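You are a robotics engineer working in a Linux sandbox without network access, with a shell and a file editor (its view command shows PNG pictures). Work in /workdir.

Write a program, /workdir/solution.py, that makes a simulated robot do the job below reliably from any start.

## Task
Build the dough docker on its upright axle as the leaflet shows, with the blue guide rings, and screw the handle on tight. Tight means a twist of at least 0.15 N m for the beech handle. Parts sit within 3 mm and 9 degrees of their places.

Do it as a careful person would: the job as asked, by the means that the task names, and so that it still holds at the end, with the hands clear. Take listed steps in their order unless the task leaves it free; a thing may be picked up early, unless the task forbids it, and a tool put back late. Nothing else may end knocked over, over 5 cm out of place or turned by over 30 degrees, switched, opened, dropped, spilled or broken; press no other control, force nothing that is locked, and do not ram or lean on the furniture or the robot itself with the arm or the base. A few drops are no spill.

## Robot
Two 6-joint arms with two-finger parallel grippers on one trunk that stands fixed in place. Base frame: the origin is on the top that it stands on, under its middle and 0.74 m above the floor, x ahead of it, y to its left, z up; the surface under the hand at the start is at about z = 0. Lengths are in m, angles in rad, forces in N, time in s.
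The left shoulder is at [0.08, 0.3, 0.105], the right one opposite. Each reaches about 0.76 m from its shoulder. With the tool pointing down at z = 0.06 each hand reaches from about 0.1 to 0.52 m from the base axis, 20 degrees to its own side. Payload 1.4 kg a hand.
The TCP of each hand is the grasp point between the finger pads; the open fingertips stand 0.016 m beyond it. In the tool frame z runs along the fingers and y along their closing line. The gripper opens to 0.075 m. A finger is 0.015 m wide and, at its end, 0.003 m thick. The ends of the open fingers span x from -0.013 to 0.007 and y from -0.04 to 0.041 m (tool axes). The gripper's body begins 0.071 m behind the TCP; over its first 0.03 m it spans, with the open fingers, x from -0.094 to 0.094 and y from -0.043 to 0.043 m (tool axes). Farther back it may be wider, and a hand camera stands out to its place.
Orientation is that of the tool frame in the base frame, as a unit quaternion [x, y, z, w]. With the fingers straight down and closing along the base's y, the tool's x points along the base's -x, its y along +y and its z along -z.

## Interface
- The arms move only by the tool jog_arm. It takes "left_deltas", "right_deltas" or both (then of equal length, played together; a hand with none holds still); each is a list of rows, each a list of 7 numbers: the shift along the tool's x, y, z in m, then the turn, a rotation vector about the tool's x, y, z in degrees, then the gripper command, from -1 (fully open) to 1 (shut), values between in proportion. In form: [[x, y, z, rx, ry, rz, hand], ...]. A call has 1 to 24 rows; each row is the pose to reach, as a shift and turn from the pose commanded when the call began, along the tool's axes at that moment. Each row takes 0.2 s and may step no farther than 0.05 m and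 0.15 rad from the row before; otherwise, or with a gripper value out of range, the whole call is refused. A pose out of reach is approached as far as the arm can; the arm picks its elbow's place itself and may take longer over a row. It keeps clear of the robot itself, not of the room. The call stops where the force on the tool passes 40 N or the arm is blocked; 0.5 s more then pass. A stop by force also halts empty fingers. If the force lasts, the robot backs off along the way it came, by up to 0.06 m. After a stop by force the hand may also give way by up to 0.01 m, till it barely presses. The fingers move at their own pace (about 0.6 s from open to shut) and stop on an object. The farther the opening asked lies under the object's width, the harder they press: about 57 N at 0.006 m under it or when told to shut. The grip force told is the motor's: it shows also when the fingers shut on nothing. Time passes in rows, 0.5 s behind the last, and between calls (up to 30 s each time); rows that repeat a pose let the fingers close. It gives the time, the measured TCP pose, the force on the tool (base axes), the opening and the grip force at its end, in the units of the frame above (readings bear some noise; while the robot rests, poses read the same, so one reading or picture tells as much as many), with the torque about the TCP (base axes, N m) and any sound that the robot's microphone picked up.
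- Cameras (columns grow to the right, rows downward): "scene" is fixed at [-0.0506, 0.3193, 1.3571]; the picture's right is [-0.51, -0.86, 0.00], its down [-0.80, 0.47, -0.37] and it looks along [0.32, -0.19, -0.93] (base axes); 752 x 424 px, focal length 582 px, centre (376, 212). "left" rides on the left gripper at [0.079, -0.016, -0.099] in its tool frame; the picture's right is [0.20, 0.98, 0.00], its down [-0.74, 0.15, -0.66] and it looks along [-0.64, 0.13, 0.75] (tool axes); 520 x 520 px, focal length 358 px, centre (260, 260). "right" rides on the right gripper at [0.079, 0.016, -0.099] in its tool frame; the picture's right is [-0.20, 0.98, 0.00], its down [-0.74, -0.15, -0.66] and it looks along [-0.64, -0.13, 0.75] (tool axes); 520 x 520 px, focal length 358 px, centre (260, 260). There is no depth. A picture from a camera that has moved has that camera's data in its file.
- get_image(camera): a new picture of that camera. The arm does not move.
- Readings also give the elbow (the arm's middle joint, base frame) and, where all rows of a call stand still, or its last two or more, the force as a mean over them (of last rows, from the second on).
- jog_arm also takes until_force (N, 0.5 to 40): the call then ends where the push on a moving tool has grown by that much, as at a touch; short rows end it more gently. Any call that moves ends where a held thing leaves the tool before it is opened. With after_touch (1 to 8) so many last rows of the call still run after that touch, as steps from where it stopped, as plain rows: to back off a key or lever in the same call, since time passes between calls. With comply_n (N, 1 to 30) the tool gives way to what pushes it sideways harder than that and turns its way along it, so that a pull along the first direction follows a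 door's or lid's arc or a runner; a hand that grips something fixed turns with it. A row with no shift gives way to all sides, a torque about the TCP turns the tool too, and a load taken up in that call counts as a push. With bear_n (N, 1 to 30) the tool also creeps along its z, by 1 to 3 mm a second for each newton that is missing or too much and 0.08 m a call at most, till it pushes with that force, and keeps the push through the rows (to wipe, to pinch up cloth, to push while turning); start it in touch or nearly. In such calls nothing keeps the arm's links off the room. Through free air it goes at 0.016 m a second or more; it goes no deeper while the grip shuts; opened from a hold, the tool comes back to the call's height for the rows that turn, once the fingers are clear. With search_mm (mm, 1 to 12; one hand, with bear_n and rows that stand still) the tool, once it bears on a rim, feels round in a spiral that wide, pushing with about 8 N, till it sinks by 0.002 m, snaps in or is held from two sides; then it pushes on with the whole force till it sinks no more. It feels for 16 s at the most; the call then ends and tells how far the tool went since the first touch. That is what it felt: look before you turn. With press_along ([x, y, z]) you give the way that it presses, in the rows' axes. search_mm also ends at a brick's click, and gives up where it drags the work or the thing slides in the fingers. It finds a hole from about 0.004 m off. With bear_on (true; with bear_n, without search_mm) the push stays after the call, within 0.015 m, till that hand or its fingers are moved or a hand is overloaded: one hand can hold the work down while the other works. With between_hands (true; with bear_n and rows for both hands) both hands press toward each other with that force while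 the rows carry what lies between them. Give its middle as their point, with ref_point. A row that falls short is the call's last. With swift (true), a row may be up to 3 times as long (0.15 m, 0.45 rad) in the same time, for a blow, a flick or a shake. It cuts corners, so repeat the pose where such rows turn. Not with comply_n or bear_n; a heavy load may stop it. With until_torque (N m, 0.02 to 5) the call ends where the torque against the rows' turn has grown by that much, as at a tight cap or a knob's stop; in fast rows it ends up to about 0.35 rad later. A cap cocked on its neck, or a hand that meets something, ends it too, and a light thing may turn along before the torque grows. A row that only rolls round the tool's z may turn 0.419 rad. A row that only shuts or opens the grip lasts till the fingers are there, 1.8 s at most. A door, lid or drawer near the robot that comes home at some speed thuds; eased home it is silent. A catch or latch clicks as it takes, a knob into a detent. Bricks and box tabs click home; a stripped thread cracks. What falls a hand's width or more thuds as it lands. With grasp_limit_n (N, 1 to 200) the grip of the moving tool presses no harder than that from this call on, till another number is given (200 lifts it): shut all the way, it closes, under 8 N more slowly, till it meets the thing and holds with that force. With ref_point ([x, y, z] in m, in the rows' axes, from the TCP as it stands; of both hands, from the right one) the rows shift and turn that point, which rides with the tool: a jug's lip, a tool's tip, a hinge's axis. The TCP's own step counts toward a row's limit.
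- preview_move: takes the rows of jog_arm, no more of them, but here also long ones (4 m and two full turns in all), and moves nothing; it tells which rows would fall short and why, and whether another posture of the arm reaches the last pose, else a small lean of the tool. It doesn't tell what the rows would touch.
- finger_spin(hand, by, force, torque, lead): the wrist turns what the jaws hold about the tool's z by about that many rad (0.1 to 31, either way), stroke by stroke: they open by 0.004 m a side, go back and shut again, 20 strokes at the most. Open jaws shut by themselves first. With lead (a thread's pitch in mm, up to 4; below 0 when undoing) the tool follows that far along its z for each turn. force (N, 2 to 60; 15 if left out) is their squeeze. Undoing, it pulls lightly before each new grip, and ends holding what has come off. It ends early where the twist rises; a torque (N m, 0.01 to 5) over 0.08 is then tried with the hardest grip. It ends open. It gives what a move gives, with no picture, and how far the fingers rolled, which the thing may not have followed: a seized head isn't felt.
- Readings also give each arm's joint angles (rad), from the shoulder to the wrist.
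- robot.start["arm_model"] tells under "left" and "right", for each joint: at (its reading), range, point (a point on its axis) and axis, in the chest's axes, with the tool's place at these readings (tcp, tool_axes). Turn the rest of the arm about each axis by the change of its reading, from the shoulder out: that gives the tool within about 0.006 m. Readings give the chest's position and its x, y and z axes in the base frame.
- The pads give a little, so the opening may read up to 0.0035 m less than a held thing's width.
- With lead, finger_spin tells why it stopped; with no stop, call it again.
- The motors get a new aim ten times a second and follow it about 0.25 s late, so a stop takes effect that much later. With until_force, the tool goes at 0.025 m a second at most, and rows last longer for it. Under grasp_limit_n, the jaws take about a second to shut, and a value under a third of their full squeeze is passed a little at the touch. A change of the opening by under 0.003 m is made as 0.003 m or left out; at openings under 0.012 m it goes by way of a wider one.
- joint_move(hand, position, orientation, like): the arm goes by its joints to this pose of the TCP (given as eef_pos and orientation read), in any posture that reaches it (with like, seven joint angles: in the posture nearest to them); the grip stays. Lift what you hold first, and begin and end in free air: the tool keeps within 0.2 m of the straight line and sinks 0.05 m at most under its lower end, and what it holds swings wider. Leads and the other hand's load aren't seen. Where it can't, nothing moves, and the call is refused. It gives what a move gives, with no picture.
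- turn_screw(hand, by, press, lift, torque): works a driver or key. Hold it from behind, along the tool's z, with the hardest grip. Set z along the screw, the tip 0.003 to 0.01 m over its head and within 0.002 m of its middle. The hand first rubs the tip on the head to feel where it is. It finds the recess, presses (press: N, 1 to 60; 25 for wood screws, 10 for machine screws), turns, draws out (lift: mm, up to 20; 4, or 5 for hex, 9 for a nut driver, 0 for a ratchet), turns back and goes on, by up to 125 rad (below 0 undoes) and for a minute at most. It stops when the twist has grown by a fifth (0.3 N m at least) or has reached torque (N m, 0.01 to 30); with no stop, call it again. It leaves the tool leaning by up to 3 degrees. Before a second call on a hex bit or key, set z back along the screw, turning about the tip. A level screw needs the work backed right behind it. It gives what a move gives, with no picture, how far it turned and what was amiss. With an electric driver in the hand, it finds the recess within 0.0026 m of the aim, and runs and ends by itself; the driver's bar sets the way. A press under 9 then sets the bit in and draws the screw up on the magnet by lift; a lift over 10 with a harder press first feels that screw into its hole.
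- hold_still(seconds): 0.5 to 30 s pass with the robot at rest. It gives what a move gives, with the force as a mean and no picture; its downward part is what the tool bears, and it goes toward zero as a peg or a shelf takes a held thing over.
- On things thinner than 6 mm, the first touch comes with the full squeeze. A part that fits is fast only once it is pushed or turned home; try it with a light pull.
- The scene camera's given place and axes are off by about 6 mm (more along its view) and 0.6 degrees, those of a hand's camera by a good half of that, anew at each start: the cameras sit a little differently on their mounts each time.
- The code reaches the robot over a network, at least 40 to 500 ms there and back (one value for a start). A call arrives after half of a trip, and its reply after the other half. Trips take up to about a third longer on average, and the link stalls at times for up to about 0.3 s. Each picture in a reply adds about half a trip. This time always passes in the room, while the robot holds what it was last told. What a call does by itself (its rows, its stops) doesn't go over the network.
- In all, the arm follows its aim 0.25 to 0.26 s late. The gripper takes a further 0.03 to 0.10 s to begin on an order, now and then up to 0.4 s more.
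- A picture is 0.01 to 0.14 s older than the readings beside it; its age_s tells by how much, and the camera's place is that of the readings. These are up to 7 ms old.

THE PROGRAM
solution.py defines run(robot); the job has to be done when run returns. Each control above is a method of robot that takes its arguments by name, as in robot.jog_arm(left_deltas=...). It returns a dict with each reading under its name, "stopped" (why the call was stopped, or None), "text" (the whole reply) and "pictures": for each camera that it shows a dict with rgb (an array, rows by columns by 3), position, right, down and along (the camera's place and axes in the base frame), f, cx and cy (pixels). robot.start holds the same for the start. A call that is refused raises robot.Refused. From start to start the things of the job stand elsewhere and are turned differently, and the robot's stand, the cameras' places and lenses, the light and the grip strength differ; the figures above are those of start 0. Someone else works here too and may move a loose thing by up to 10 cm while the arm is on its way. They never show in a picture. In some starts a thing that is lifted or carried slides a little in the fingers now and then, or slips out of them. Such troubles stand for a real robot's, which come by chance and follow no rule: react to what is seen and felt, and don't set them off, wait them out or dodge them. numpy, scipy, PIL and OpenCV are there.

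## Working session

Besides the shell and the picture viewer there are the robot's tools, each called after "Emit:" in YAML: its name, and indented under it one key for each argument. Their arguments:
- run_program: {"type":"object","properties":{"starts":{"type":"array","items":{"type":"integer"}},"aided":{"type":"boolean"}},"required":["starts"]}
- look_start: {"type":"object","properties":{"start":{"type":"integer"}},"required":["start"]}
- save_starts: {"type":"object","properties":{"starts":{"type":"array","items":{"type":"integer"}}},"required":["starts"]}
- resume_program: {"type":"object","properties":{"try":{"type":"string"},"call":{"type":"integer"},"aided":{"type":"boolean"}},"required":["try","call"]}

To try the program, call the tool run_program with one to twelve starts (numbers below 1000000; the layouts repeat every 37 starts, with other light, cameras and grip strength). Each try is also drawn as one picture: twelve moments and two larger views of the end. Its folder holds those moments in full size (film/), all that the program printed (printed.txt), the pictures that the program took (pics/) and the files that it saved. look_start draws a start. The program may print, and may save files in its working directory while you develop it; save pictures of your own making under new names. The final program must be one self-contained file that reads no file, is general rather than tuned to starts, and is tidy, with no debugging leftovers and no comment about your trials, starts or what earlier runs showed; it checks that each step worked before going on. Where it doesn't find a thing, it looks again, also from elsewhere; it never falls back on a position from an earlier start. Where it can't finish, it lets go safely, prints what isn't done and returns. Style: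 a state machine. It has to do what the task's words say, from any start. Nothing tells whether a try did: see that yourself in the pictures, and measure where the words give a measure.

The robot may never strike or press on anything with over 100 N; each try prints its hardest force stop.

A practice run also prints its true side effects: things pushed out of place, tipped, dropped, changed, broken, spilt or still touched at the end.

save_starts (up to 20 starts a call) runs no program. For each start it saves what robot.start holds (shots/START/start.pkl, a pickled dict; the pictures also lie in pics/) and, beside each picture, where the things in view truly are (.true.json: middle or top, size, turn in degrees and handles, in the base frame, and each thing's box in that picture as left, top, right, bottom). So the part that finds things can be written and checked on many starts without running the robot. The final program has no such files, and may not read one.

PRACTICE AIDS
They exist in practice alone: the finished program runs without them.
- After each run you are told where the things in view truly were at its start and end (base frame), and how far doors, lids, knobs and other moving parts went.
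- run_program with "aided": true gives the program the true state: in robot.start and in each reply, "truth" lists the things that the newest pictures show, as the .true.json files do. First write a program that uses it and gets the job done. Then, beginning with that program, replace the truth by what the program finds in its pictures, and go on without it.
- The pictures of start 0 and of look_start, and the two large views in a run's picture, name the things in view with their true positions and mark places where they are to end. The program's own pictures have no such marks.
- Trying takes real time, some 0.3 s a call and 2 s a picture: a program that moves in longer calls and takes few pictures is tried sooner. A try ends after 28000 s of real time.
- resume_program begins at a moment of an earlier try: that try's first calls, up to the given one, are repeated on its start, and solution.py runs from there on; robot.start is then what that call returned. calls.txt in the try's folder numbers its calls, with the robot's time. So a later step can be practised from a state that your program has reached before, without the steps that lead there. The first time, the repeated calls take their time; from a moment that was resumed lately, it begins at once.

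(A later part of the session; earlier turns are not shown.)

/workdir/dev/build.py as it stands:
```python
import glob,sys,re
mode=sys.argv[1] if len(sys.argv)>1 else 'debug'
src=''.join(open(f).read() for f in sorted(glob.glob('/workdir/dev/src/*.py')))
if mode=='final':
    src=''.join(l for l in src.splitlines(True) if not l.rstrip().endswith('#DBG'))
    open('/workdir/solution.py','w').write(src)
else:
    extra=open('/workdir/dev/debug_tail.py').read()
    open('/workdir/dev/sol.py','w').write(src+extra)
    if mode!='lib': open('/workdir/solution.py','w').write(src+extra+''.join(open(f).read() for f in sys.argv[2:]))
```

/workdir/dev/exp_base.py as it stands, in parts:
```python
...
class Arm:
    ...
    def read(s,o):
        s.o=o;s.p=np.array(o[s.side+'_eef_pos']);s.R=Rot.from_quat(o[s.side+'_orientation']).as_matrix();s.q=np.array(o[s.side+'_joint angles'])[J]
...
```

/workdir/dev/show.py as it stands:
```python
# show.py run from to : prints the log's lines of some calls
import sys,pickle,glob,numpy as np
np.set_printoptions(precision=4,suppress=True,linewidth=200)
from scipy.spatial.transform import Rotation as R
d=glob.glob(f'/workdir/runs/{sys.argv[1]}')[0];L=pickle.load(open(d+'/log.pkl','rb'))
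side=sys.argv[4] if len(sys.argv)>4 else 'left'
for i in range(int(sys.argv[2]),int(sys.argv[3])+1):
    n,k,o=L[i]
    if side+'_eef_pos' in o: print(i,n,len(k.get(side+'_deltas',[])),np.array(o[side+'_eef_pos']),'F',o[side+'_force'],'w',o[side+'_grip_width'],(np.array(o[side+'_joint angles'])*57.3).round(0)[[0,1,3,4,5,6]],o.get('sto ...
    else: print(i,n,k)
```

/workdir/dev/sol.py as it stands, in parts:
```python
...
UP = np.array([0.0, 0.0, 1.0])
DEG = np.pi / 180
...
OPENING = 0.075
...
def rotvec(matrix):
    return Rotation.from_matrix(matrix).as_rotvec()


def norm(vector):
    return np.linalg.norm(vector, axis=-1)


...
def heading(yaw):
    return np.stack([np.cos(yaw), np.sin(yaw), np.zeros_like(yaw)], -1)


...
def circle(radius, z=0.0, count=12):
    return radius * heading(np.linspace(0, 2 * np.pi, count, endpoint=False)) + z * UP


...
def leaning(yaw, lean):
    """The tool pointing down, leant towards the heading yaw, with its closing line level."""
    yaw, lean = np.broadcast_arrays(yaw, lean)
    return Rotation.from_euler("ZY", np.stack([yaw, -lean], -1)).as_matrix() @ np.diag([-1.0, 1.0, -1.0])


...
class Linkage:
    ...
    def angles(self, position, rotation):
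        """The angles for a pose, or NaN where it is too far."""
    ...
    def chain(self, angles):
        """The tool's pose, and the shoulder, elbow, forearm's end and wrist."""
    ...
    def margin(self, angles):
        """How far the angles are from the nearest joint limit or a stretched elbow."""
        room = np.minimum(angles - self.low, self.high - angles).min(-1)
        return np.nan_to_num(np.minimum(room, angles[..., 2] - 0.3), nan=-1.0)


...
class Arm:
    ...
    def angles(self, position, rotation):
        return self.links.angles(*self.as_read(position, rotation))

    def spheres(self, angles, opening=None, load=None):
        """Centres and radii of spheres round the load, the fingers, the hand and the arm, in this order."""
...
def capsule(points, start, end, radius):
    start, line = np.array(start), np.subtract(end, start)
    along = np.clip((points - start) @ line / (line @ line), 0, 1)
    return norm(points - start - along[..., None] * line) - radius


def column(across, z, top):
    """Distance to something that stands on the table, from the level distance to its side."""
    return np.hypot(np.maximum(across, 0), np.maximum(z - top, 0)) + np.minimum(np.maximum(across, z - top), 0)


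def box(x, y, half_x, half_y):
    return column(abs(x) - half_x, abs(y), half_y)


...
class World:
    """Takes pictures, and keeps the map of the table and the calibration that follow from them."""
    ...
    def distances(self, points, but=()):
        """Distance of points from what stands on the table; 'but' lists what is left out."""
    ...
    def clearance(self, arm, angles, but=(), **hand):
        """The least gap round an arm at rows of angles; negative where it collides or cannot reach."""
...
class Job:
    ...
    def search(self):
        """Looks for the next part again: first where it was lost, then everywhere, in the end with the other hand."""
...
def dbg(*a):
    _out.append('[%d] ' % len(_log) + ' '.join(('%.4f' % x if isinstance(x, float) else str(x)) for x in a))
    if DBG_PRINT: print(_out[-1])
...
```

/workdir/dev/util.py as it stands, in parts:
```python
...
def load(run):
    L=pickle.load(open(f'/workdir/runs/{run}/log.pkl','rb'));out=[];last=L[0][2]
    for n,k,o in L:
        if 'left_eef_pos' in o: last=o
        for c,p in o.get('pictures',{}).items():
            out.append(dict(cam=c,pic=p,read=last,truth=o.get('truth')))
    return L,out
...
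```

```bash
cd /workdir/dev; cat > x5.py <<'EOF'


def experiment(robot):
    w = World(robot); arm = w.arms[0]
    def row(p, r):
        position, rotation = arm.aim
        return [*(rotation.T @ (p - position)).tolist(), *(rotvec(rotation.T @ r) / DEG).tolist(), -1]
    for xy, yaw, lean in (((0.137, 0.07), 288, 33), ((0.111, 0.134), 312, 33), ((0.205, 0.333), 40, 33), ((0.105, 0.435), 16, 30)):
        rows = [row(np.array([*xy, z]), leaning(yaw * DEG, lean * DEG)) for z in (0.15, 0.07, 0.04, 0.03, 0.02, 0.01)]
        o = robot.preview_move(left_deltas=rows)
        dbg({k: v for k, v in o.items() if k not in ('text',)})
EOF
python build.py debug x5.py
```

```text
(no output)
```

Emit:
run_program:
  starts: [0]
  aided: true

```text
start 0: the program ran to its end; ended at 1 s after 4 calls; force stops 0; side effects: none; picture: runs/017_start0/film.png
truly, at the start (base frame, m): blue guide ring middle [0.329, 0.146, 0.006], turned -178.0 degrees; white studded wheel middle [0.357, -0.271, 0.007], turned 144.0 degrees; black spacer middle [0.458, -0.037, 0.006], turned 133.0 degrees; white studded wheel middle [0.176, 0.12, 0.007], turned 116.0 degrees; black spacer middle [0.087, 0.005, 0.006], turned 108.0 degrees; white studded wheel middle [0.247, 0.203, 0.007], turned 8.0 degrees; black spacer middle [0.554, -0.016, 0.006], turned 141.0 degrees; white studded wheel middle [0.242, -0.009, 0.007], turned -172.0 degrees; blue guide ring middle [0.31, -0.152, 0.006], turned -151.0 degrees; brass collar middle [0.464, 0.229, 0.005], turned -63.0 degrees; beech handle middle [0.427, 0.143, 0.015], turned 158.0 degrees; red guide ring middle [0.435, 0.32, 0.006], turned 90.0 degrees; yellow turmeric pot middle [0.425, -0.39, 0.021], turned 0.0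 degrees; brown cumin pot middle [0.345, -0.385, 0.021], turned 0.0 degrees; white salt pot middle [0.505, -0.385, 0.021], turned 0.0 degrees; red guide ring middle [0.48, -0.18, 0.006], turned 90.0 degrees
truly, at the end (base frame, m): blue guide ring middle [0.329, 0.146, 0.006], turned -178.0 degrees; white studded wheel middle [0.357, -0.271, 0.007], turned 144.0 degrees; black spacer middle [0.458, -0.037, 0.006], turned 133.0 degrees; white studded wheel middle [0.176, 0.12, 0.007], turned 116.0 degrees; black spacer middle [0.087, 0.005, 0.006], turned 108.0 degrees; white studded wheel middle [0.247, 0.203, 0.007], turned 8.0 degrees; black spacer middle [0.554, -0.016, 0.006], turned 141.0 degrees; white studded wheel middle [0.242, -0.009, 0.007], turned -172.0 degrees; blue guide ring middle [0.31, -0.152, 0.006], turned -151.0 degrees; brass collar middle [0.464, 0.229, 0.005], turned -63.0 degrees; beech handle middle [0.427, 0.143, 0.015], turned 158.0 degrees; red guide ring middle [0.435, 0.32, 0.006], turned 90.0 degrees; yellow turmeric pot middle [0.425, -0.39, 0.021], turned 0.0 degrees; brown cumin pot middle [0.345, -0.385, 0.021], turned 0.0 degrees; white salt pot middle [0.505, -0.385, 0.021], turned 0.0 degrees; red guide ring middle [0.48, -0.18, 0.006], turned 90.0 degrees
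```

```bash
cd /workdir/runs; cut -c1-900 017*/out.txt
```

```text
[2] {'stopped': None, 'left hand would fall short': "row 5, 6 (row 5: the arm would meet the robot's body; short by 0.006 m and 0.0 rad; no clear posture reaches the last pose from here; it does with the tool turned by [0.122, 0.209, -0.105] rad about the base axes)", 'truth': [{'name': 'blue guide ring', 'centre': [0.329, 0.146, 0.006], 'size': [0.056, 0.056, 0.011], 'yaw': -178.0, 'tilt': 0, 'foot_top_z': [0.0, 0.011]}, {'name': 'white studded wheel', 'centre': [0.357, -0.271, 0.007], 'size': [0.054, 0.054, 0.014], 'yaw': 144.0, 'tilt': 0, 'foot_top_z': [0.0, 0.014]}, {'name': 'black spacer', 'centre': [0.458, -0.037, 0.006], 'size': [0.024, 0.024, 0.011], 'yaw': 133.0, 'tilt': 0, 'foot_top_z': [0.0, 0.011]}, {'name': 'white studded wheel', 'centre': [0.176, 0.12, 0.007], 'size': [0.054, 0.054, 0.014], 'yaw': 116.0, 'tilt': 0, 'foot_top_z': [0.0, 0.014]}, {'name': 'black spacer', 'cent
[3] {'stopped': None, 'left hand would fall short': "row 5, 6 (row 5: the arm would meet the robot's body; short by 0.01 m and 0.0 rad; no clear posture reaches the last pose from here; it does with the tool turned by [0.035, 0.244, -0.105] rad about the base axes)", 'truth': [{'name': 'blue guide ring', 'centre': [0.329, 0.146, 0.006], 'size': [0.056, 0.056, 0.011], 'yaw': -178.0, 'tilt': 0, 'foot_top_z': [0.0, 0.011]}, {'name': 'white studded wheel', 'centre': [0.357, -0.271, 0.007], 'size': [0.054, 0.054, 0.014], 'yaw': 144.0, 'tilt': 0, 'foot_top_z': [0.0, 0.014]}, {'name': 'black spacer', 'centre': [0.458, -0.037, 0.006], 'size': [0.024, 0.024, 0.011], 'yaw': 133.0, 'tilt': 0, 'foot_top_z': [0.0, 0.011]}, {'name': 'white studded wheel', 'centre': [0.176, 0.12, 0.007], 'size': [0.054, 0.054, 0.014], 'yaw': 116.0, 'tilt':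 0, 'foot_top_z': [0.0, 0.014]}, {'name': 'black spacer', 'centr
[4] {'stopped': None, 'left hand would fall short': "row 5, 6 (row 5: the arm would meet the robot's body; short by 0.004 m and 0.0 rad; no clear posture reaches the last pose from here; it does with the tool turned by [-0.175, 0.192, 0.0] rad about the base axes)", 'truth': [{'name': 'blue guide ring', 'centre': [0.329, 0.146, 0.006], 'size': [0.056, 0.056, 0.011], 'yaw': -178.0, 'tilt': 0, 'foot_top_z': [0.0, 0.011]}, {'name': 'white studded wheel', 'centre': [0.357, -0.271, 0.007], 'size': [0.054, 0.054, 0.014], 'yaw': 144.0, 'tilt': 0, 'foot_top_z': [0.0, 0.014]}, {'name': 'black spacer', 'centre': [0.458, -0.037, 0.006], 'size': [0.024, 0.024, 0.011], 'yaw': 133.0, 'tilt': 0, 'foot_top_z': [0.0, 0.011]}, {'name': 'white studded wheel', 'centre': [0.176, 0.12, 0.007], 'size': [0.054, 0.054, 0.014], 'yaw': 116.0, 'tilt': 0, 'foot_top_z': [0.0, 0.014]}, {'name': 'black spacer', 'centre
[5] {'stopped': None, 'left hand would fall short': "row 4, 5, 6 (row 4: the arm would meet the robot's body; short by 0.009 m and 0.0 rad; no clear posture reaches the last pose from here; it does with the tool turned by [-0.419, 0.262, -0.192] rad about the base axes)", 'truth': [{'name': 'blue guide ring', 'centre': [0.329, 0.146, 0.006], 'size': [0.056, 0.056, 0.011], 'yaw': -178.0, 'tilt': 0, 'foot_top_z': [0.0, 0.011]}, {'name': 'white studded wheel', 'centre': [0.357, -0.271, 0.007], 'size': [0.054, 0.054, 0.014], 'yaw': 144.0, 'tilt': 0, 'foot_top_z': [0.0, 0.014]}, {'name': 'black spacer', 'centre': [0.458, -0.037, 0.006], 'size': [0.024, 0.024, 0.011], 'yaw': 133.0, 'tilt': 0, 'foot_top_z': [0.0, 0.011]}, {'name': 'white studded wheel', 'centre': [0.176, 0.12, 0.007], 'size': [0.054, 0.054, 0.014], 'yaw': 116.0, 'tilt':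 0, 'foot_top_z': [0.0, 0.014]}, {'name': 'black spacer', '
[5] cpu 0.4001
```

```bash
cd /workdir/dev; cat > x5.py <<'EOF'


def experiment(robot):
    w = World(robot); arm = w.arms[0]; rng = np.random.default_rng(int(robot.start['left_eef_pos'][0] * 1e4))
    def row(p, r):
        position, rotation = arm.aim
        return [*(rotation.T @ (p - position)).tolist(), *(rotvec(rotation.T @ r) / DEG).tolist(), -1]
    out = []
    while len(out) < 500:
        az = rng.uniform(-115, 60) * DEG; r = rng.uniform(0.08, 0.36); z = rng.choice([0.01, 0.01, 0.06, rng.uniform(0.1, 0.3)])
        lean = rng.uniform(-20, 55 if z < 0.1 else 100) * DEG; yaw = az + rng.uniform(-130, 130) * DEG * rng.uniform(0.2, 1)
        goal = arm.links.angles(arm.base + r * heading(az) + z * UP, leaning(yaw, lean))
        if arm.links.margin(goal) < 0.02: continue
        start = arm.links.angles(*arm.aim)
        mid = goal.copy(); mid[1:3] = start[1:3]; mid[3] = np.clip(goal[1:4].sum() - mid[1:3].sum(), -1.2, 1.7)
        mid = goal + 0.6 * (mid - goal)
        A = np.vstack([np.linspace(start, mid, 6)[1:], np.linspace(mid, goal, 20)[1:]])
        try:
            o = robot.r.preview_move(left_deltas=[row(*p) for p in zip(*arm.links.chain(A)[:2])])
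        except robot.Refused as e:
            continue
        out.append((A, o.get('left hand would fall short'), o['text'][:300] if len(out) < 3 else ''))
    pickle.dump(out, open('prev.pkl', 'wb'))
EOF
python build.py debug x5.py
```

```text
(no output)
```

Emit:
run_program:
  starts: [0,1]
  aided: true

```text
start 0: the program ran to its end; ended at 63 s after 500 calls; force stops 0; side effects: none; picture: runs/018_start0/film.png
truly, at the start (base frame, m): blue guide ring middle [0.329, 0.146, 0.006], turned -178.0 degrees; white studded wheel middle [0.357, -0.271, 0.007], turned 144.0 degrees; black spacer middle [0.458, -0.037, 0.006], turned 133.0 degrees; white studded wheel middle [0.176, 0.12, 0.007], turned 116.0 degrees; black spacer middle [0.087, 0.005, 0.006], turned 108.0 degrees; white studded wheel middle [0.247, 0.203, 0.007], turned 8.0 degrees; black spacer middle [0.554, -0.016, 0.006], turned 141.0 degrees; white studded wheel middle [0.242, -0.009, 0.007], turned -172.0 degrees; blue guide ring middle [0.31, -0.152, 0.006], turned -151.0 degrees; brass collar middle [0.464, 0.229, 0.005], turned -63.0 degrees; beech handle middle [0.427, 0.143, 0.015], turned 158.0 degrees; red guide ring middle [0.435, 0.32, 0.006], turned 90.0 degrees; yellow turmeric pot middle [0.425, -0.39, 0.021], turned 0.0 degrees; brown cumin pot middle [0.345, -0.385, 0.021], turned 0.0 degrees; white salt pot middle [0.505, -0.385, 0.021], turned 0.0 degrees; red guide ring middle [0.48, -0.18, 0.006], turned 90.0 degrees
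truly, at the end (base frame, m): blue guide ring middle [0.329, 0.146, 0.006], turned -178.0 degrees; white studded wheel middle [0.357, -0.271, 0.007], turned 144.0 degrees; black spacer middle [0.458, -0.037, 0.006], turned 133.0 degrees; white studded wheel middle [0.176, 0.12, 0.007], turned 116.0 degrees; black spacer middle [0.087, 0.005, 0.006], turned 108.0 degrees; white studded wheel middle [0.247, 0.203, 0.007], turned 8.0 degrees; black spacer middle [0.554, -0.016, 0.006], turned 141.0 degrees; white studded wheel middle [0.242, -0.009, 0.007], turned -172.0 degrees; blue guide ring middle [0.31, -0.152, 0.006], turned -151.0 degrees; brass collar middle [0.464, 0.229, 0.005], turned -63.0 degrees; beech handle middle [0.427, 0.143, 0.015], turned 158.0 degrees; red guide ring middle [0.435, 0.32, 0.006], turned 90.0 degrees; yellow turmeric pot middle [0.425, -0.39, 0.021], turned 0.0 degrees; brown cumin pot middle [0.345, -0.385, 0.021], turned 0.0 degrees; white salt pot middle [0.505, -0.385, 0.021], turned 0.0 degrees; red guide ring middle [0.48, -0.18, 0.006], turned 90.0 degrees

start 1: the program ran to its end; ended at 44 s after 500 calls; force stops 0; side effects: none; picture: runs/018_start1/film.png
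truly, at the start (base frame, m): blue guide ring middle [0.409, 0.197, 0.006], turned -174.0 degrees; white studded wheel middle [0.371, -0.107, 0.007], turned 3.0 degrees; black spacer middle [0.41, 0.1, 0.006], turned -133.0 degrees; white studded wheel middle [0.181, 0.024, 0.007], turned 75.0 degrees; black spacer middle [0.38, -0.201, 0.006], turned -179.0 degrees; white studded wheel middle [0.305, 0.335, 0.007], turned -165.0 degrees; black spacer middle [0.272, 0.053, 0.006], turned 46.0 degrees; white studded wheel middle [0.297, 0.172, 0.007], turned 25.0 degrees; blue guide ring middle [0.264, -0.15, 0.006], turned -15.0 degrees; brass collar middle [0.454, 0.26, 0.005], turned -140.0 degrees; beech handle middle [0.184, -0.214, 0.015], turned -116.0 degrees; red guide ring middle [0.435, 0.32, 0.006], turned 90.0 degrees; yellow turmeric pot middle [0.425, -0.39, 0.021], turned 0.0 degrees; brown cumin pot middle [0.345, -0.385, 0.021], turned 0.0 degrees; white salt pot middle [0.505, -0.385, 0.021], turned 0.0 degrees; red guide ring middle [0.48, -0.18, 0.006], turned 90.0 degrees
truly, at the end (base frame, m): blue guide ring middle [0.409, 0.197, 0.006], turned -174.0 degrees; white studded wheel middle [0.371, -0.107, 0.007], turned 3.0 degrees; black spacer middle [0.41, 0.1, 0.006], turned -133.0 degrees; white studded wheel middle [0.181, 0.024, 0.007], turned 75.0 degrees; black spacer middle [0.38, -0.201, 0.006], turned -179.0 degrees; white studded wheel middle [0.305, 0.335, 0.007], turned -165.0 degrees; black spacer middle [0.272, 0.053, 0.006], turned 46.0 degrees; white studded wheel middle [0.297, 0.172, 0.007], turned 25.0 degrees; blue guide ring middle [0.264, -0.15, 0.006], turned -15.0 degrees; brass collar middle [0.454, 0.26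, 0.005], turned -140.0 degrees; beech handle middle [0.184, -0.214, 0.015], turned -116.0 degrees; red guide ring middle [0.435, 0.32, 0.006], turned 90.0 degrees; yellow turmeric pot middle [0.425, -0.39, 0.021], turned 0.0 degrees; brown cumin pot middle [0.345, -0.385, 0.021], turned 0.0 degrees; white salt pot middle [0.505, -0.385, 0.021], turned 0.0 degrees; red guide ring middle [0.48, -0.18, 0.006], turned 90.0 degrees
```

```bash
cd /workdir/dev; cat > t22.py <<'EOF'
import pickle,re,sol,collections
from sol import *
class R: pass
D=[]
for s in (0,1):
    L=pickle.load(open(f'../runs/018_start{s}/log.pkl','rb'));r=R();r.start=L[0][2];w=World(r);arm=w.arms[0]
    P=pickle.load(open(f'../runs/018_start{s}/prev.pkl','rb'))
    why=collections.Counter()
    for A,t,_ in P:
        if t is None: D.append((A[-1],0,''));why['ok']+=1;continue
        m=re.search(r'\(row (\d+): ([^;]*)',t);k=int(m.group(1))-1;why[m.group(2)]+=1
        D.append((A[k],1,m.group(2)))
        if k>0: D.append((A[k-1],0,''))
    print(why)
A=np.array([d[0] for d in D]);bad=np.array([d[1] for d in D])>0;whys=np.array([d[2] for d in D])
pickle.dump((A,bad,whys),open('selfcol.pkl','wb'))
pos,Rm,pts=arm.links.chain(A)
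c,rad=arm.spheres(A,opening=OPENING)
print(arm.base,arm.links.shoulder,arm.links.lengths,arm.links.wrist)
def stat(name,v):
    q=[0,2,10,50,90,98,100]
    print(name,'ok',np.percentile(v[~bad],q).round(3),'bad',np.percentile(v[bad],q).round(3))
stat('elbow',A[:,2]/DEG)
folded=(norm(c[:, :-12, None] - c[:, None, -6:]) - rad[:-12, None] - rad[-6:]).min((1,2))
stat('folded',folded)
stat('dist',(w.distances(c[:,:-6],('table','clutter'))-rad[:-6]).min(1))
stat('wrist r',norm(pts[:,3,:2]-arm.base[:2]))
stat('wrist z',pts[:,3,2])
stat('end r',norm(pts[:,2,:2]-arm.base[:2]))
stat('end z',pts[:,2,2])
EOF
python t22.py
```

```text
Counter({'ok': 315, "the arm would meet the robot's body": 181, 'joint 6 at its end (1 is at the shoulder)': 3, 'joint 4, 6 at its end (1 is at the shoulder)': 1})
Counter({'ok': 316, "the arm would meet the robot's body": 182, 'joint 6 at its end (1 is at the shoulder)': 1, 'joint 4, 6 at its end (1 is at the shoulder)': 1})
[0.0598 0.3    0.    ] [0.02   0.1049] [0.264  0.2522 0.074 ] [-0.044   0.     -0.1663]
elbow ok [ 51.36   65.67   78.107 114.005 136.269 146.135 158.702] bad [ 60.936  67.53   79.252 114.393 138.079 144.961 149.158]
folded ok [-0.014 -0.01  -0.002  0.088  0.174  0.201  0.237] bad [-0.023 -0.019 -0.015  0.078  0.189  0.217  0.238]
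dist ok [-0.03  -0.014  0.008  0.059  0.177  0.224  0.273] bad [-0.061 -0.049 -0.036 -0.004  0.037  0.062  0.075]
wrist r ok [0.024 0.092 0.129 0.242 0.357 0.392 0.441] bad [0.029 0.085 0.111 0.261 0.356 0.385 0.398]
wrist z ok [0.142 0.152 0.162 0.218 0.299 0.372 0.433] bad [0.147 0.165 0.185 0.24  0.29  0.341 0.399]
end r ok [0.001 0.047 0.098 0.228 0.358 0.398 0.463] bad [0.005 0.047 0.075 0.226 0.349 0.389 0.409]
end z ok [0.154 0.213 0.231 0.286 0.366 0.428 0.501] bad [0.213 0.234 0.253 0.309 0.354 0.403 0.443]
```

```bash
cd /workdir/dev; cat >> t22.py <<'EOF'
keep=(whys=='')|(whys=="the arm would meet the robot's body")
A,bad,c=A[keep],bad[keep],c[keep]
x,y,z=np.moveaxis(c,-1,0);b=arm.base
bodies={'foot':column(np.hypot(x,y)-0.048,z,0.07),'post':column(np.hypot(x,y)-0.04,z,0.13),'pole':capsule(c,[0,0,0.1],[-0.17,0,0.55],0.026),
 'base':column(np.hypot(x-b[0],y-b[1])-0.042,z,0.08),'plate':column(box(x-b[0],y-b[1],0.04,0.105),z,0.008)}
for k in range(6): bodies[f'upper{k}']=norm(c-c[:,-6+k][:,None])-rad[-6+k]
n=len(rad)
groups={'tips':range(0,8),'finger':range(8,14),'body':range(14,23),'motor6':range(23,25),'bracket':range(25,28),'cam':[28],'motor5':[29],'wrist':[30],'end':[31],'fore':[32,33]}
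expl=np.zeros(len(A),bool)
res=[]
for bn,B in bodies.items():
    for gn,g in groups.items():
        v=(B-rad)[:,list(g)].min(1);t=v[~bad].min();k=(v<t)
        if k.sum()>0: res.append((k.sum(),bn,gn,round(t,4),np.sort(v[~bad])[[1,3,10]].round(4)))
        expl|=k
for r_ in sorted(res,key=lambda r:-r[0])[:30]: print(r_)
print(bad.sum(),(bad&~expl).sum())
import cv2
im=np.full((900,900,3),255,np.uint8)
pos,Rm,pts=arm.links.chain(A)
for p,q,bb in zip(pos,pts,bad):
    f=lambda p:(int(450-(p[1]-0.25)*1100),int(600-p[0]*1100))
    if bb: cv2.line(im,f(p),f(q[3]),(0,0,255) if p[2]<0.1 else (255,0,0),1);cv2.circle(im,f(p),3,(0,0,0),-1)
cv2.circle(im,f([0,0]),int(0.048*1100),(0,160,0),2);cv2.circle(im,f(b),int(0.042*1100),(0,160,0),2)
cv2.imwrite('a.png',im)
EOF
rm -f a.png; python t22.py | tail -n 31
```

```text
(np.int64(58), 'pole', 'body', np.float64(-0.0177), array([-0.0156, -0.0081,  0.004 ]))
(np.int64(51), 'upper5', 'cam', np.float64(-0.0136), array([-0.0135, -0.0124, -0.0103]))
(np.int64(50), 'pole', 'finger', np.float64(-0.0145), array([-0.0139, -0.0118, -0.0005]))
(np.int64(48), 'pole', 'motor6', np.float64(-0.0041), array([-0.0024,  0.0014,  0.0236]))
(np.int64(46), 'pole', 'tips', np.float64(-0.0077), array([-0.0075, -0.0064,  0.0058]))
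(np.int64(38), 'post', 'tips', np.float64(-0.0175), array([-0.0163, -0.013 , -0.0039]))
(np.int64(37), 'pole', 'end', np.float64(0.0097), array([0.0098, 0.0107, 0.0493]))
(np.int64(32), 'pole', 'motor5', np.float64(0.0147), array([0.0251, 0.0305, 0.0509]))
(np.int64(28), 'pole', 'wrist', np.float64(-0.012), array([-0.0113, -0.0014,  0.0286]))
(np.int64(23), 'pole', 'cam', np.float64(-0.0161), array([-0.0154, -0.0126, -0.0006]))
(np.int64(22), 'pole', 'bracket', np.float64(-0.0162), array([-0.0059,  0.0029,  0.0185]))
(np.int64(19), 'pole', 'fore', np.float64(0.0257), array([0.0317, 0.0448, 0.0692]))
(np.int64(16), 'foot', 'tips', np.float64(-0.0098), array([-0.0089, -0.0059,  0.0015]))
(np.int64(16), 'upper4', 'cam', np.float64(-0.0048), array([-0.0048, -0.003 , -0.0011]))
(np.int64(10), 'post', 'finger', np.float64(-0.0295), array([-0.0256, -0.0177, -0.0081]))
(np.int64(9), 'upper5', 'bracket', np.float64(-0.0103), array([-0.0098, -0.0078, -0.0031]))
(np.int64(7), 'upper5', 'tips', np.float64(0.0014), array([0.0018, 0.0044, 0.0122]))
(np.int64(7), 'upper5', 'finger', np.float64(-0.01), array([-0.008 , -0.0045,  0.0004]))
(np.int64(5), 'upper3', 'body', np.float64(0.0605), array([0.0614, 0.0634, 0.0691]))
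(np.int64(5), 'upper4', 'bracket', np.float64(0.0068), array([0.0098, 0.0106, 0.0186]))
(np.int64(3), 'foot', 'finger', np.float64(-0.0075), array([-0.0028, -0.0019,  0.0145]))
(np.int64(3), 'foot', 'motor6', np.float64(0.0611), array([0.0624, 0.0638, 0.075 ]))
(np.int64(3), 'base', 'finger', np.float64(0.0193), array([0.0197, 0.0245, 0.0284]))
(np.int64(3), 'upper3', 'motor6', np.float64(0.0716), array([0.0719, 0.0768, 0.0851]))
(np.int64(3), 'upper5', 'body', np.float64(-0.0051), array([-0.0032,  0.0012,  0.007 ]))
(np.int64(2), 'foot', 'body', np.float64(0.0195), array([0.0198, 0.0281, 0.0341]))
(np.int64(2), 'foot', 'bracket', np.float64(0.0171), array([0.0211, 0.0316, 0.055 ]))
(np.int64(2), 'post', 'motor6', np.float64(0.017), array([0.0209, 0.0303, 0.0381]))
(np.int64(2), 'base', 'tips', np.float64(0.0184), array([0.0232, 0.0309, 0.0367]))
(np.int64(2), 'base', 'body', np.float64(0.0227), array([0.0237, 0.0268, 0.0344]))
363 111
```

View /workdir/dev/a.png

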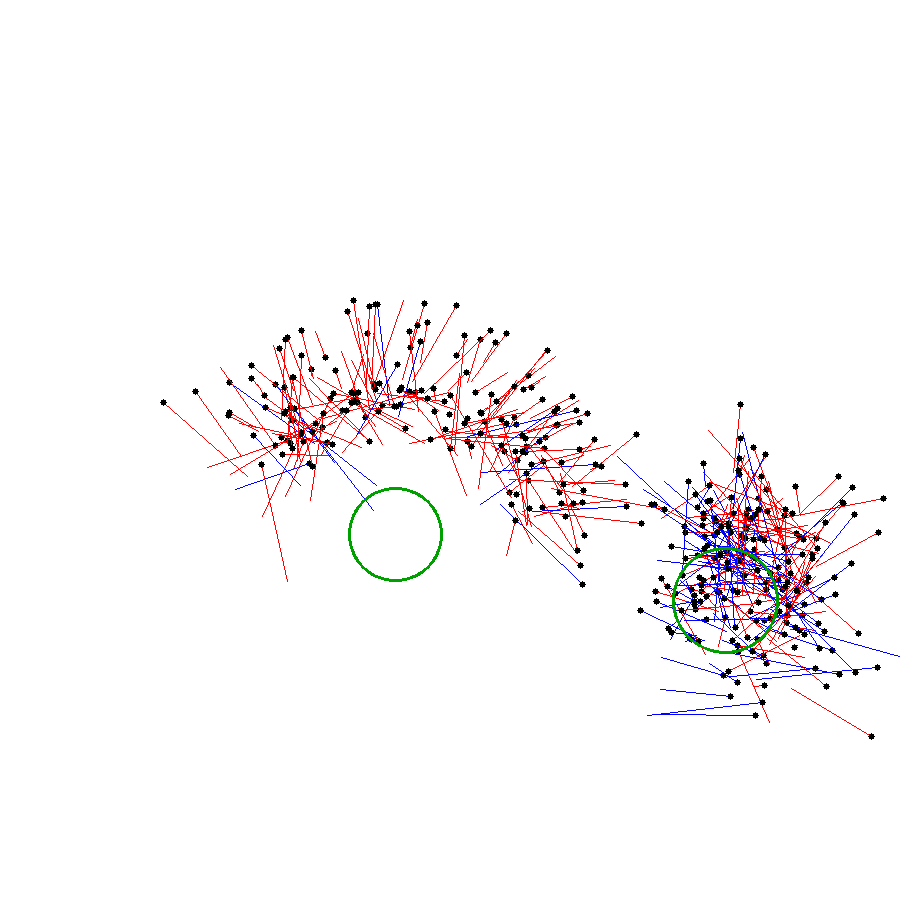

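```bash
cd /workdir/dev; cat > t23.py <<'EOF'
exec(open('t22.py').read().split("def stat")[0])
keep=((whys=='')|(whys=="the arm would meet the robot's body"))&(A[:,0]>-55*DEG)&(pos[:,1]>0.13)
A,bad,c,pos,Rm,pts=A[keep],bad[keep],c[keep],pos[keep],Rm[keep],pts[keep]
print(len(A),bad.sum())
# cylindrical coordinates about the base, of some points
out=heading(A[:,0]);side=np.cross(UP,out)
def loc(p): d=p-arm.base;return np.column_stack([(d*out).sum(1),(d*side).sum(1),d[:,2]])
cam=loc(c[:,28]);mot=loc(c[:,29]);wr=loc(c[:,30]);tc=loc(pos)
sh=np.array([0.02,0,0.105])
dc=norm(cam-sh)
for i in np.argsort(dc)[:400]:
    if bad[i] and i%3==0: print((A[i,1:]/DEG).round(0),'cam',cam[i].round(3),round(dc[i],3),'motor',mot[i].round(3),'tcp',tc[i].round(3))
print(np.sort(dc[~bad])[:30].round(3))
EOF
python t23.py | tail -n 70
```

```text
Counter({'ok': 315, "the arm would meet the robot's body": 181, 'joint 6 at its end (1 is at the shoulder)': 3, 'joint 4, 6 at its end (1 is at the shoulder)': 1})
Counter({'ok': 316, "the arm would meet the robot's body": 182, 'joint 6 at its end (1 is at the shoulder)': 1, 'joint 4, 6 at its end (1 is at the shoulder)': 1})
[0.0598 0.3    0.    ] [0.02   0.1049] [0.264  0.2522 0.074 ] [-0.044   0.     -0.1663]
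721 131
[-51. 129.  74. -31. -43.] cam [0.043 0.037 0.129] 0.05 motor [0.153 0.    0.288] tcp [ 0.143 -0.058  0.103]
[-43. 135.  50.  -8. -10.] cam [ 0.071 -0.004  0.107] 0.051 motor [0.19  0.    0.273] tcp [ 0.208 -0.015  0.076]
[-33. 128.  58.  -8. -15.] cam [0.07  0.009 0.126] 0.055 motor [0.218 0.    0.267] tcp [ 0.198 -0.012  0.07 ]
[-36. 126.  67.   0.   1.] cam [ 0.05  -0.019  0.148] 0.055 motor [0.206 0.    0.278] tcp [0.173 0.    0.082]
[-37. 126.  71.  -9. -23.] cam [0.042 0.025 0.15 ] 0.056 motor [0.2   0.    0.277] tcp [ 0.161 -0.01   0.083]
[-25. 132.  51.  -1.  -3.] cam [ 0.074 -0.012  0.1  ] 0.056 motor [0.236 0.    0.225] tcp [ 0.196 -0.001  0.03 ]
[-32. 137.  46.  -7. -12.] cam [0.073 0.003 0.085] 0.057 motor [0.216 0.    0.231] tcp [ 0.203 -0.011  0.034]
[-33. 128.  56.  -6. -12.] cam [0.074 0.002 0.126] 0.058 motor [0.219 0.    0.27 ] tcp [ 0.204 -0.01   0.073]
[-38. 126.  69. -13. -27.] cam [0.047 0.031 0.146] 0.058 motor [ 0.197 -0.     0.279] tcp [ 0.166 -0.017  0.085]
[-19. 125.  65.  -2. -15.] cam [0.068 0.015 0.134] 0.058 motor [0.253 0.    0.22 ] tcp [0.171 0.005 0.04 ]
[-29. 136.  62.   4.  18.] cam [ 0.041 -0.054  0.107] 0.058 motor [0.21  0.    0.201] tcp [ 0.137 -0.003  0.017]
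[-49. 136.  61. -38. -44.] cam [0.072 0.026 0.095] 0.059 motor [ 0.166 -0.     0.266] tcp [ 0.166 -0.079  0.088]
[-46. 127.  75. -21. -38.] cam [0.037 0.042 0.142] 0.059 motor [0.168 0.    0.286] tcp [ 0.145 -0.035  0.095]
[-17. 134.  71.  -2.  15.] cam [ 0.029 -0.053  0.131] 0.06 motor [0.222 0.    0.158] tcp [ 0.092 -0.018  0.01 ]
[-31. 139.  47.   4.   8.] cam [ 0.065 -0.032  0.08 ] 0.061 motor [0.215 0.    0.214] tcp [0.185 0.005 0.017]
[-15. 130.  53.  -1.  -4.] cam [ 0.08  -0.009  0.099] 0.061 motor [0.26  0.    0.195] tcp [0.188 0.001 0.01 ]
[-30. 133.  71.  -4. -34.] cam [0.029 0.055 0.131] 0.062 motor [ 0.206 -0.     0.208] tcp [0.12  0.014 0.031]
[-51. 123.  74. -11. -16.] cam [0.022 0.007 0.166] 0.062 motor [0.15  0.    0.326] tcp [ 0.156 -0.021  0.129]
[ -8. 123.  70.   0.  -4.] cam [ 0.07  -0.009  0.141] 0.062 motor [0.271 0.    0.179] tcp [0.147 0.004 0.024]
[-16. 128.  72.  -1.  11.] cam [ 0.046 -0.043  0.142] 0.062 motor [0.239 0.    0.185] tcp [ 0.119 -0.01   0.027]
[-71. 123.  71.  -3.  -2.] cam [ 0.006 -0.017  0.166] 0.064 motor [ 0.064 -0.     0.361] tcp [ 0.146 -0.007  0.18 ]
[-47. 139.  48.  11.  13.] cam [ 0.073 -0.035  0.09 ] 0.065 motor [ 0.177 -0.     0.26 ] tcp [0.2   0.022 0.064]
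[ -1. 123.  70.   4. -17.] cam [0.073 0.024 0.137] 0.066 motor [0.276 0.    0.147] tcp [0.135 0.024 0.01 ]
[-60. 139.  63.  32.  35.] cam [ 0.067 -0.045  0.09 ] 0.067 motor [0.136 0.    0.265] tcp [0.15  0.068 0.081]
[-22. 121.  75.  -1.  -9.] cam [0.053 0.001 0.164] 0.068 motor [0.244 0.    0.24 ] tcp [0.152 0.004 0.064]
[ -5. 122.  77.   4. -14.] cam [0.064 0.019 0.159] 0.072 motor [ 0.268 -0.     0.165] tcp [0.123 0.023 0.031]
[-33. 122.  79.  -4. -21.] cam [0.028 0.026 0.173] 0.074 motor [0.206 0.    0.269] tcp [0.135 0.003 0.085]
[-41. 121.  79.   0.   1.] cam [ 0.02  -0.02   0.178] 0.076 motor [0.182 0.    0.3  ] tcp [0.139 0.    0.106]
[-54. 147.  67. -43. -62.] cam [0.05  0.04  0.045] 0.078 motor [0.145 0.    0.201] tcp [ 0.115 -0.085  0.032]
[-50. 149.  33.  -3.  -3.] cam [ 0.077 -0.015  0.052] 0.079 motor [0.165 0.    0.236] tcp [ 0.217 -0.006  0.044]
[-39. 141.  56. -28. -49.] cam [0.07  0.05  0.067] 0.08 motor [ 0.189 -0.     0.213] tcp [ 0.163 -0.048  0.027]
[-51. 137.  73.  22.  45.] cam [ 0.05  -0.077  0.105] 0.083 motor [0.154 0.    0.24 ] tcp [0.121 0.032 0.051]
[-34. 121.  83.  -5. -24.] cam [0.022 0.033 0.184] 0.085 motor [0.2   0.    0.275] tcp [0.126 0.005 0.092]
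[-35. 139.  69. -12. -55.] cam [0.045 0.084 0.102] 0.087 motor [0.188 0.    0.199] tcp [0.122 0.002 0.017]
[-36. 140.  46. -28. -39.] cam [0.089 0.035 0.065] 0.087 motor [0.203 0.    0.224] tcp [ 0.196 -0.053  0.036]
[-36. 133.  90. -50. -99.] cam [0.092 0.043 0.079] 0.088 motor [0.17  0.    0.207] tcp [ 0.095 -0.098  0.074]
[-19. 121.  85.  -0.   4.] cam [ 0.038 -0.027  0.188] 0.089 motor [0.237 0.    0.221] tcp [ 0.109 -0.004  0.069]
[-15. 123.  87.   5. -19.] cam [0.034 0.031 0.192] 0.093 motor [0.236 0.    0.197] tcp [0.092 0.029 0.064]
[-20. 125.  87.   6. -26.] cam [0.024 0.046 0.192] 0.098 motor [0.222 0.    0.201] tcp [0.084 0.037 0.064]
[-36. 137.  70.  12.  54.] cam [ 0.074 -0.102  0.109] 0.115 motor [ 0.188 -0.     0.208] tcp [0.124 0.    0.026]
[-31. 130.  86. -34. -97.] cam [0.117 0.078 0.101] 0.125 motor [0.192 0.    0.216] tcp [ 0.121 -0.056  0.058]
[-26. 135.  70. -40. -88.] cam [0.125 0.063 0.059] 0.131 motor [ 0.21  -0.     0.188] tcp [ 0.147 -0.074  0.031]
[-32. 134.  79. -22. -94.] cam [0.115 0.101 0.101] 0.138 motor [ 0.192 -0.     0.201] tcp [ 0.125 -0.022  0.032]
[-35. 125.  94. -23. -97.] cam [0.11  0.099 0.145] 0.14 motor [0.181 0.    0.246] tcp [ 0.113 -0.025  0.079]
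[ -26.  136.   80.  -35. -108.] cam [0.13  0.075 0.062] 0.14 motor [ 0.193 -0.     0.173] tcp [ 0.114 -0.06   0.023]
[-33. 130.  84. -16. -92.] cam [0.111 0.11  0.13 ] 0.145 motor [0.19  0.    0.221] tcp [ 0.125 -0.005  0.049]
[0.059 0.06  0.06  0.061 0.061 0.062 0.062 0.062 0.063 0.063 0.063 0.063 0.063 0.063 0.064 0.064 0.064 0.064 0.064 0.064 0.065 0.065 0.065 0.065 0.065 0.065 0.065 0.066 0.066 0.066]
```

```bash
cd /workdir/dev; cat > t24.py <<'EOF'
exec(open('t22.py').read().split("def stat")[0])
from scipy.optimize import minimize
keep=((whys=='')|(whys=="the arm would meet the robot's body"))
A,bad,c,pos,pts=A[keep],bad[keep],c[keep],pos[keep],pts[keep]
x,y,z=np.moveaxis(c[:,:-6],-1,0);b=arm.base;r0=rad[:-6].copy()
def model(p,parts=False):
    r=r0.copy();r[28]=p[0];r[8:14]+=p[8];r[14:23]+=p[9];r[29:32]+=p[10]
    g=[column(np.hypot(x-b[0],y-b[1])-p[1],z,p[2])-r,
       column(np.hypot(x,y)-p[3],z,p[4])-r,
       capsule(c[:,:-6],[p[11],0,0.1],[p[12],0,0.55],p[5])-r]
    g=[v.min(1) for v in g]
    sh,el=pts[:,0][:,None],pts[:,1][:,None];d=el-sh;t=np.clip(((c[:,:-12]-sh)*d).sum(-1)/(d*d).sum(-1),0,1)
    g.append((norm(c[:,:-12]-sh-t[...,None]*d)-p[6]-r[:-6]).min(1))
    g.append((norm(c[:,:-12]-sh)-p[7]-r[:-6]).min(1))
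    return np.array(g) if parts else np.min(g,0)
p0=np.array([0.023,0.05,0.08,0.04,0.13,0.026,0.035,0.04,0,0,0,0,-0.17])
def loss(p):
    g=model(p)/0.003
    return np.where(bad,3*np.logaddexp(0,g),np.logaddexp(0,-g)).clip(0,30).sum()+(((p-p0)/0.01)**2).sum()
for k in range(2): p=minimize(loss,p0 if k==0 else p,method='Powell',options=dict(xtol=1e-3,ftol=1e-4)).x
print(p.round(4));g=model(p);G=model(p,True)
for k in range(5):
    m=G.argmin(0)==k
    if (m&bad).any(): print(k,'bad',np.percentile(g[m&bad],[0,50,90,97,100]).round(4),'ok',np.percentile(g[m&~bad],[0,3,10,50]).round(4),(m&bad).sum())
# the present model
w.stand=None
print('present',np.percentile(w.clearance(arm,A[bad],('table','clutter'),opening=OPENING),[50,80,90,97,100]))
EOF
time python t24.py | tail -n 8
```

```text
[0.0598 0.3    0.    ] [0.02   0.1049] [0.264  0.2522 0.074 ] [-0.044   0.     -0.1663]
[ 0.017   0.0765  0.0621  0.0385  0.089   0.0237  0.0432  0.0469  0.0044  0.0046  0.0006 -0.0088 -0.165 ]
0 bad [-0.0297 -0.0083  0.0176  0.0277  0.0317] ok [-0.0316 -0.012  -0.0034  0.0728] 44
1 bad [-0.0284 -0.0093 -0.0017  0.005   0.0109] ok [-0.0075 -0.0062  0.0006  0.046 ] 30
2 bad [-0.057  -0.0227 -0.0043 -0.0018  0.0022] ok [-0.0201 -0.011  -0.0052  0.0249] 157
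3 bad [-0.0126 -0.0054 -0.0017  0.0011  0.0012] ok [-0.0078 -0.0016  0.0021  0.0893] 33
4 bad [-0.0194 -0.007  -0.0012  0.0007  0.0069] ok [-0.0114 -0.0051 -0.0014  0.011 ] 99
present [-0.0126 -0.0025  0.0051  0.0124  0.0292]
real	0m23.336s
user	0m21.088s
sys	0m2.405s
```

```bash
cd /workdir/dev; cat > t25.py <<'EOF'
src=open('t24.py').read().split("def loss")[0];exec(src)
p=np.array([0.017,0.045,0.0621,0.0385,0.089,0.0237,0.0432,0.0469,0.0044,0.0046,0.0006,-0.0088,-0.165])
G=model(p,True);g=G.min(0)
Rm=arm.links.chain(A)[1]
for i in np.where(bad&(g>0.003))[0]:
    d=column(np.hypot(x[i]-b[0],y[i]-b[1]),z[i],0.07)-r0;k=d.argmin()
    print((A[i]/DEG).round(0),G[:,i].round(3),k,(c[i,k]-b).round(3),'base in tool',((b+0.05*UP-pos[i])@Rm[i]).round(3))
EOF
python t25.py | tail -n +4
```

```text
[-96. -20. 122.  86.  10. -49.] [0.043 0.051 0.043 0.011 0.007] 9 [ 0.006 -0.097  0.113] base in tool [ 0.021 -0.128  0.029]
[-48. -23. 134.  71. -15. -98.] [0.033 0.119 0.142 0.023 0.02 ] 11 [ 0.042 -0.09   0.069] base in tool [-0.029 -0.147 -0.034]
[ 55. -16. 123.  85.  -5.  23.] [0.029 0.295 0.277 0.016 0.013] 0 [0.044 0.063 0.048] base in tool [0.073 0.069 0.027]
[-38. -50. 149.  33.  -3.  -3.] [0.016 0.168 0.19  0.019 0.015] 28 [ 0.051 -0.059  0.052] base in tool [ 0.14  -0.008 -0.167]
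[-62. -24. 133.  72. -27. -92.] [0.041 0.059 0.078 0.031 0.027] 9 [ 0.026 -0.107  0.067] base in tool [ 0.016 -0.151 -0.039]
[-56. -28. 130.  80. -16. -98.] [0.031 0.092 0.111 0.009 0.005] 9 [ 0.055 -0.079  0.083] base in tool [-0.017 -0.139 -0.008]
[ 26. -13. 133.  75. -10.  32.] [0.01  0.232 0.248 0.007 0.003] 0 [0.059 0.004 0.008] base in tool [ 0.049  0.087 -0.017]
[-81. -47. 145.  34. -12. -11.] [0.022 0.032 0.036 0.016 0.013] 28 [ 0.008 -0.083  0.062] base in tool [ 0.15  -0.036 -0.163]
[ 70. -11. 129.  72.  -7.  37.] [0.041 0.338 0.294 0.034 0.03 ] 8 [0.037 0.104 0.059] base in tool [ 0.07   0.112 -0.016]
[ 42. -35. 135.  72.  20.  68.] [0.03  0.27  0.205 0.011 0.008] 8 [0.049 0.084 0.078] base in tool [ 0.053  0.12  -0.038]
[ 44. -36. 140.  46. -28. -39.] [0.034 0.261 0.199 0.027 0.023] 28 [0.039 0.088 0.065] base in tool [ 0.124 -0.107 -0.121]
[-54. -26. 135.  70. -40. -88.] [0.049 0.078 0.095 0.031 0.027] 9 [ 0.015 -0.117  0.072] base in tool [ 0.048 -0.145 -0.065]
[ 70. -17. 131.  76. -13.  49.] [0.019 0.321 0.268 0.009 0.005] 8 [0.05  0.072 0.071] base in tool [ 0.017  0.123 -0.013]
[-75. -28. 145.  25.  15.  19.] [0.062 0.062 0.089 0.061 0.057] 28 [-0.01  -0.124  0.037] base in tool [ 0.147  0.068 -0.178]
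[-28. -44. 145.  62. -35. -62.] [0.021 0.125 0.143 0.009 0.005] 28 [0.081 0.019 0.05 ] base in tool [ 0.067 -0.097 -0.093]
[ -70.  -18.  131.   74.  -39. -101.] [0.051 0.033 0.043 0.04  0.036] 9 [-0.007 -0.12   0.069] base in tool [ 0.023 -0.159 -0.048]
[-78.  17.  89.  81.  -6.  38.] [0.199 0.004 0.028 0.148 0.174] 0 [ 0.034 -0.247  0.046] base in tool [0.187 0.207 0.036]
[-87. -23. 140.  78.  49. 111.] [0.022 0.07  0.08  0.008 0.005] 8 [ 0.068 -0.062  0.06 ] base in tool [ 0.024  0.122 -0.075]
[-73. -31. 141.  43.  17.  28.] [0.052 0.08  0.107 0.037 0.034] 28 [-0.027 -0.11   0.064] base in tool [ 0.137  0.084 -0.125]
[ 50. -39. 141.  56. -28. -49.] [0.025 0.246 0.184 0.02  0.016] 28 [0.007 0.086 0.067] base in tool [ 0.097 -0.104 -0.096]
[-81. -23. 134.  62. -24. -73.] [0.062 0.011 0.029 0.046 0.043] 9 [-0.014 -0.13   0.06 ] base in tool [ 0.052 -0.156 -0.062]
[ 68. -41. 148.  23. -15. -13.] [0.04  0.225 0.17  0.042 0.039] 28 [0.041 0.093 0.043] base in tool [ 0.143 -0.049 -0.189]
[ 63. -35. 141.  37. -17. -22.] [0.03  0.255 0.196 0.023 0.019] 28 [0.029 0.087 0.064] base in tool [ 0.154 -0.072 -0.146]
[-74. -42. 143.  30. -21. -17.] [0.047 0.023 0.037 0.037 0.033] 28 [ 0.031 -0.105  0.067] base in tool [ 0.16  -0.067 -0.176]
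[-59. -25. 136.  60. -32. -74.] [0.063 0.073 0.095 0.044 0.041] 14 [ 0.044 -0.125  0.092] base in tool [ 0.058 -0.15  -0.078]
```

```bash
cd /workdir/dev; python - <<'EOF'
s=open('t24.py').read()
s=s.replace("g=[column(np.hypot(x-b[0],y-b[1])-p[1],z,p[2])-r,","g=[column(box(x-b[0],y-b[1],p[1],p[13]),z,p[2])-r,")
s=s.replace("0,0,0,0,-0.17])","0,0,0,0,-0.17,0.105])").replace("[0.023,0.05,0.08,","[0.023,0.045,0.05,")
open('t24.py','w').write(s)
EOF
python t24.py | tail -n 7
```

```text
[ 0.016   0.0397  0.0552  0.0384  0.0893  0.022   0.0441  0.048   0.0027  0.0062  0.0033 -0.0055 -0.1618  0.1087]
0 bad [-0.0189 -0.0059  0.0003  0.0006  0.0021] ok [-0.0135 -0.0044  0.0015  0.0626] 34
1 bad [-0.0283 -0.0089 -0.0025  0.0042  0.0043] ok [-0.0064 -0.0051  0.0006  0.0463] 30
2 bad [-0.0606 -0.0214 -0.0046 -0.0023  0.0033] ok [-0.0202 -0.0107 -0.0078  0.0245] 156
3 bad [-0.0124 -0.0056 -0.0018  0.0013  0.0013] ok [-0.0077 -0.0015  0.0021  0.0899] 34
4 bad [-0.0187 -0.007  -0.001   0.0007  0.0018] ok [-0.0107 -0.0046 -0.0012  0.0259] 109
present [-0.0126 -0.0025  0.0051  0.0124  0.0292]
```

```bash
cd /workdir/runs; for s in 3 7 32 36; do echo "--$s"; grep -m1 -B9 "no free way\|cannot reach" 016_start$s/out.txt | cut -c1-200 | grep -v "== "; done; echo; grep -A16 -m1 "jaws missed" 016_start32/out.txt | cut -c1-200; cd ../dev; python show.py 016_start32 199 204
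```

```text
--3
[180] plan left [0.4503 0.0817] [344.  30.   0.] -4.5000 -0.7356 None
[183]  fit [ 0.5 -1.1 -0.1] 0.9286
[185]    sink 0.0200 [ 1.7 -0.5 -3.5]
[186]  fit [-0.1 -0.8  0.1] 0.8452
[189]    sink 0.0000 [ 0.5 -0.  -0.4]
[190]  shut 0.0531
[191]  in hand [ 6.3 -0.  17.8] 29.0000 [ 4.1  0.  20.2] 27.5000 0.5595
[192] TROUBLE the left arm has no free way
--7
[223] plan right [ 0.6004 -0.024 ] [16. 39.  0.] -5.7000 None [0.37 0.18 0.  ]
[227]  fit [-2.   0.4  2.5] 1.0000
[229]    sink 0.0200 [-0.8 -0.3 -6.7]
[230]  fit [-3.2  0.3  3.1] 0.8889
[233]    sink 0.0000 [-0.9 -1.5  1.3]
[234]  shut 0.0227
[235]  in hand [ 8.5 -0.  14. ] 39.3000 [ 9.6 -0.  13.8] 42.8000 0.5694
[236] TROUBLE the right arm has no free way
--32
[40] plan left [0.2109 0.1104] [312.  33.   0.] -6.1000 -0.9019 None
[42]  fit [-0.6  0.2  1.3] 0.9861
[44]    sink 0.0200 [ 0.8 -0.7 -0.5]
[45]  fit [0.2 0.9 1.5] 0.9722
[48]    sink 0.0000 [-1.1 -0.5 -1.4]
[49]  shut 0.0554
[50]  in hand [ 7.4 -0.  18.7] 32.6000 [ 7.3 -0.  18.2] 32.7000 0.9167
[51] TROUBLE the left arm has no free way
--36
[330]  tip [0. 0.] None
[334]    sink 0.0040 [0.3 0.6 0.4]
[335]  peck [0. 8.] [-0.1 -2.  -3. ]
[339]    sink 0.0040 [-0.3  0.9 -0.2]
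[340]  peck [0. 0.] [ 0.1 -1.8 -3. ]
[344]    sink 0.0040 [-0.2  0.1  0.1]
[345]  peck [1.6 0. ] [ 0.2 -0.9 -3.1]
[349]    sink 0.0040 [-0.  -1.4 -2.4]
[350]  peck [-1.6  0. ] [-0.9 -1.4  3.6]
[352] TROUBLE the left arm cannot reach

[201] TROUBLE the jaws missed the wheel
[201] == RECOVER ['wheel']
[204] TROUBLE the left arm fell short
[204] == RECOVER ['wheel']
[205] TROUBLE the left arm fell short
[205] == RECOVER ['wheel']
[206] TROUBLE the left arm fell short
[206] == RECOVER ['wheel']
[207] TROUBLE the left arm fell short
[207] == RECOVER ['wheel']
[208] TROUBLE the left arm fell short
[208] == RECOVER ['wheel']
[209] TROUBLE the left arm fell short
[209] == RECOVER ['wheel']
[210] TROUBLE the left arm fell short
[210] == FINISH ['wheel']
[211] TROUBLE the left arm fell short
199 jog_arm 3 [0.0736 0.1351 0.0221] F [1.2, -0.7, 2.2] w 0.0741 [ 69. -30. 151.  46.  63. -52.]  []
200 jog_arm 2 [0.0738 0.1339 0.061 ] F [-0.5, 2.1, -3.5] w 0.0741 [ 70. -30. 142.  56.  63. -52.]  []
201 jog_arm 24 [0.1592 0.3179 0.4623] F [1.0, -2.6, -6.4] w 0.0741 [ -7. -41.  61.  81.  93.   4.]  []
202 jog_arm 2 [0.1256 0.3277 0.4856] F [0.3, 1.6, -4.7] w 0.0741 [-14. -42.  54.  84.  96.   9.]  []
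203 jog_arm 9 [0.1723 0.381  0.4255] F [1.0, -0.3, -1.5] w 0.0741 [-16. -37.  67.  84. 110.  14.]  []
204 jog_arm 1 [0.1716 0.3817 0.4257] F [1.4, 0.0, -0.4] w 0.0741 [-15. -37.  67.  84. 111.  14.]  []
```

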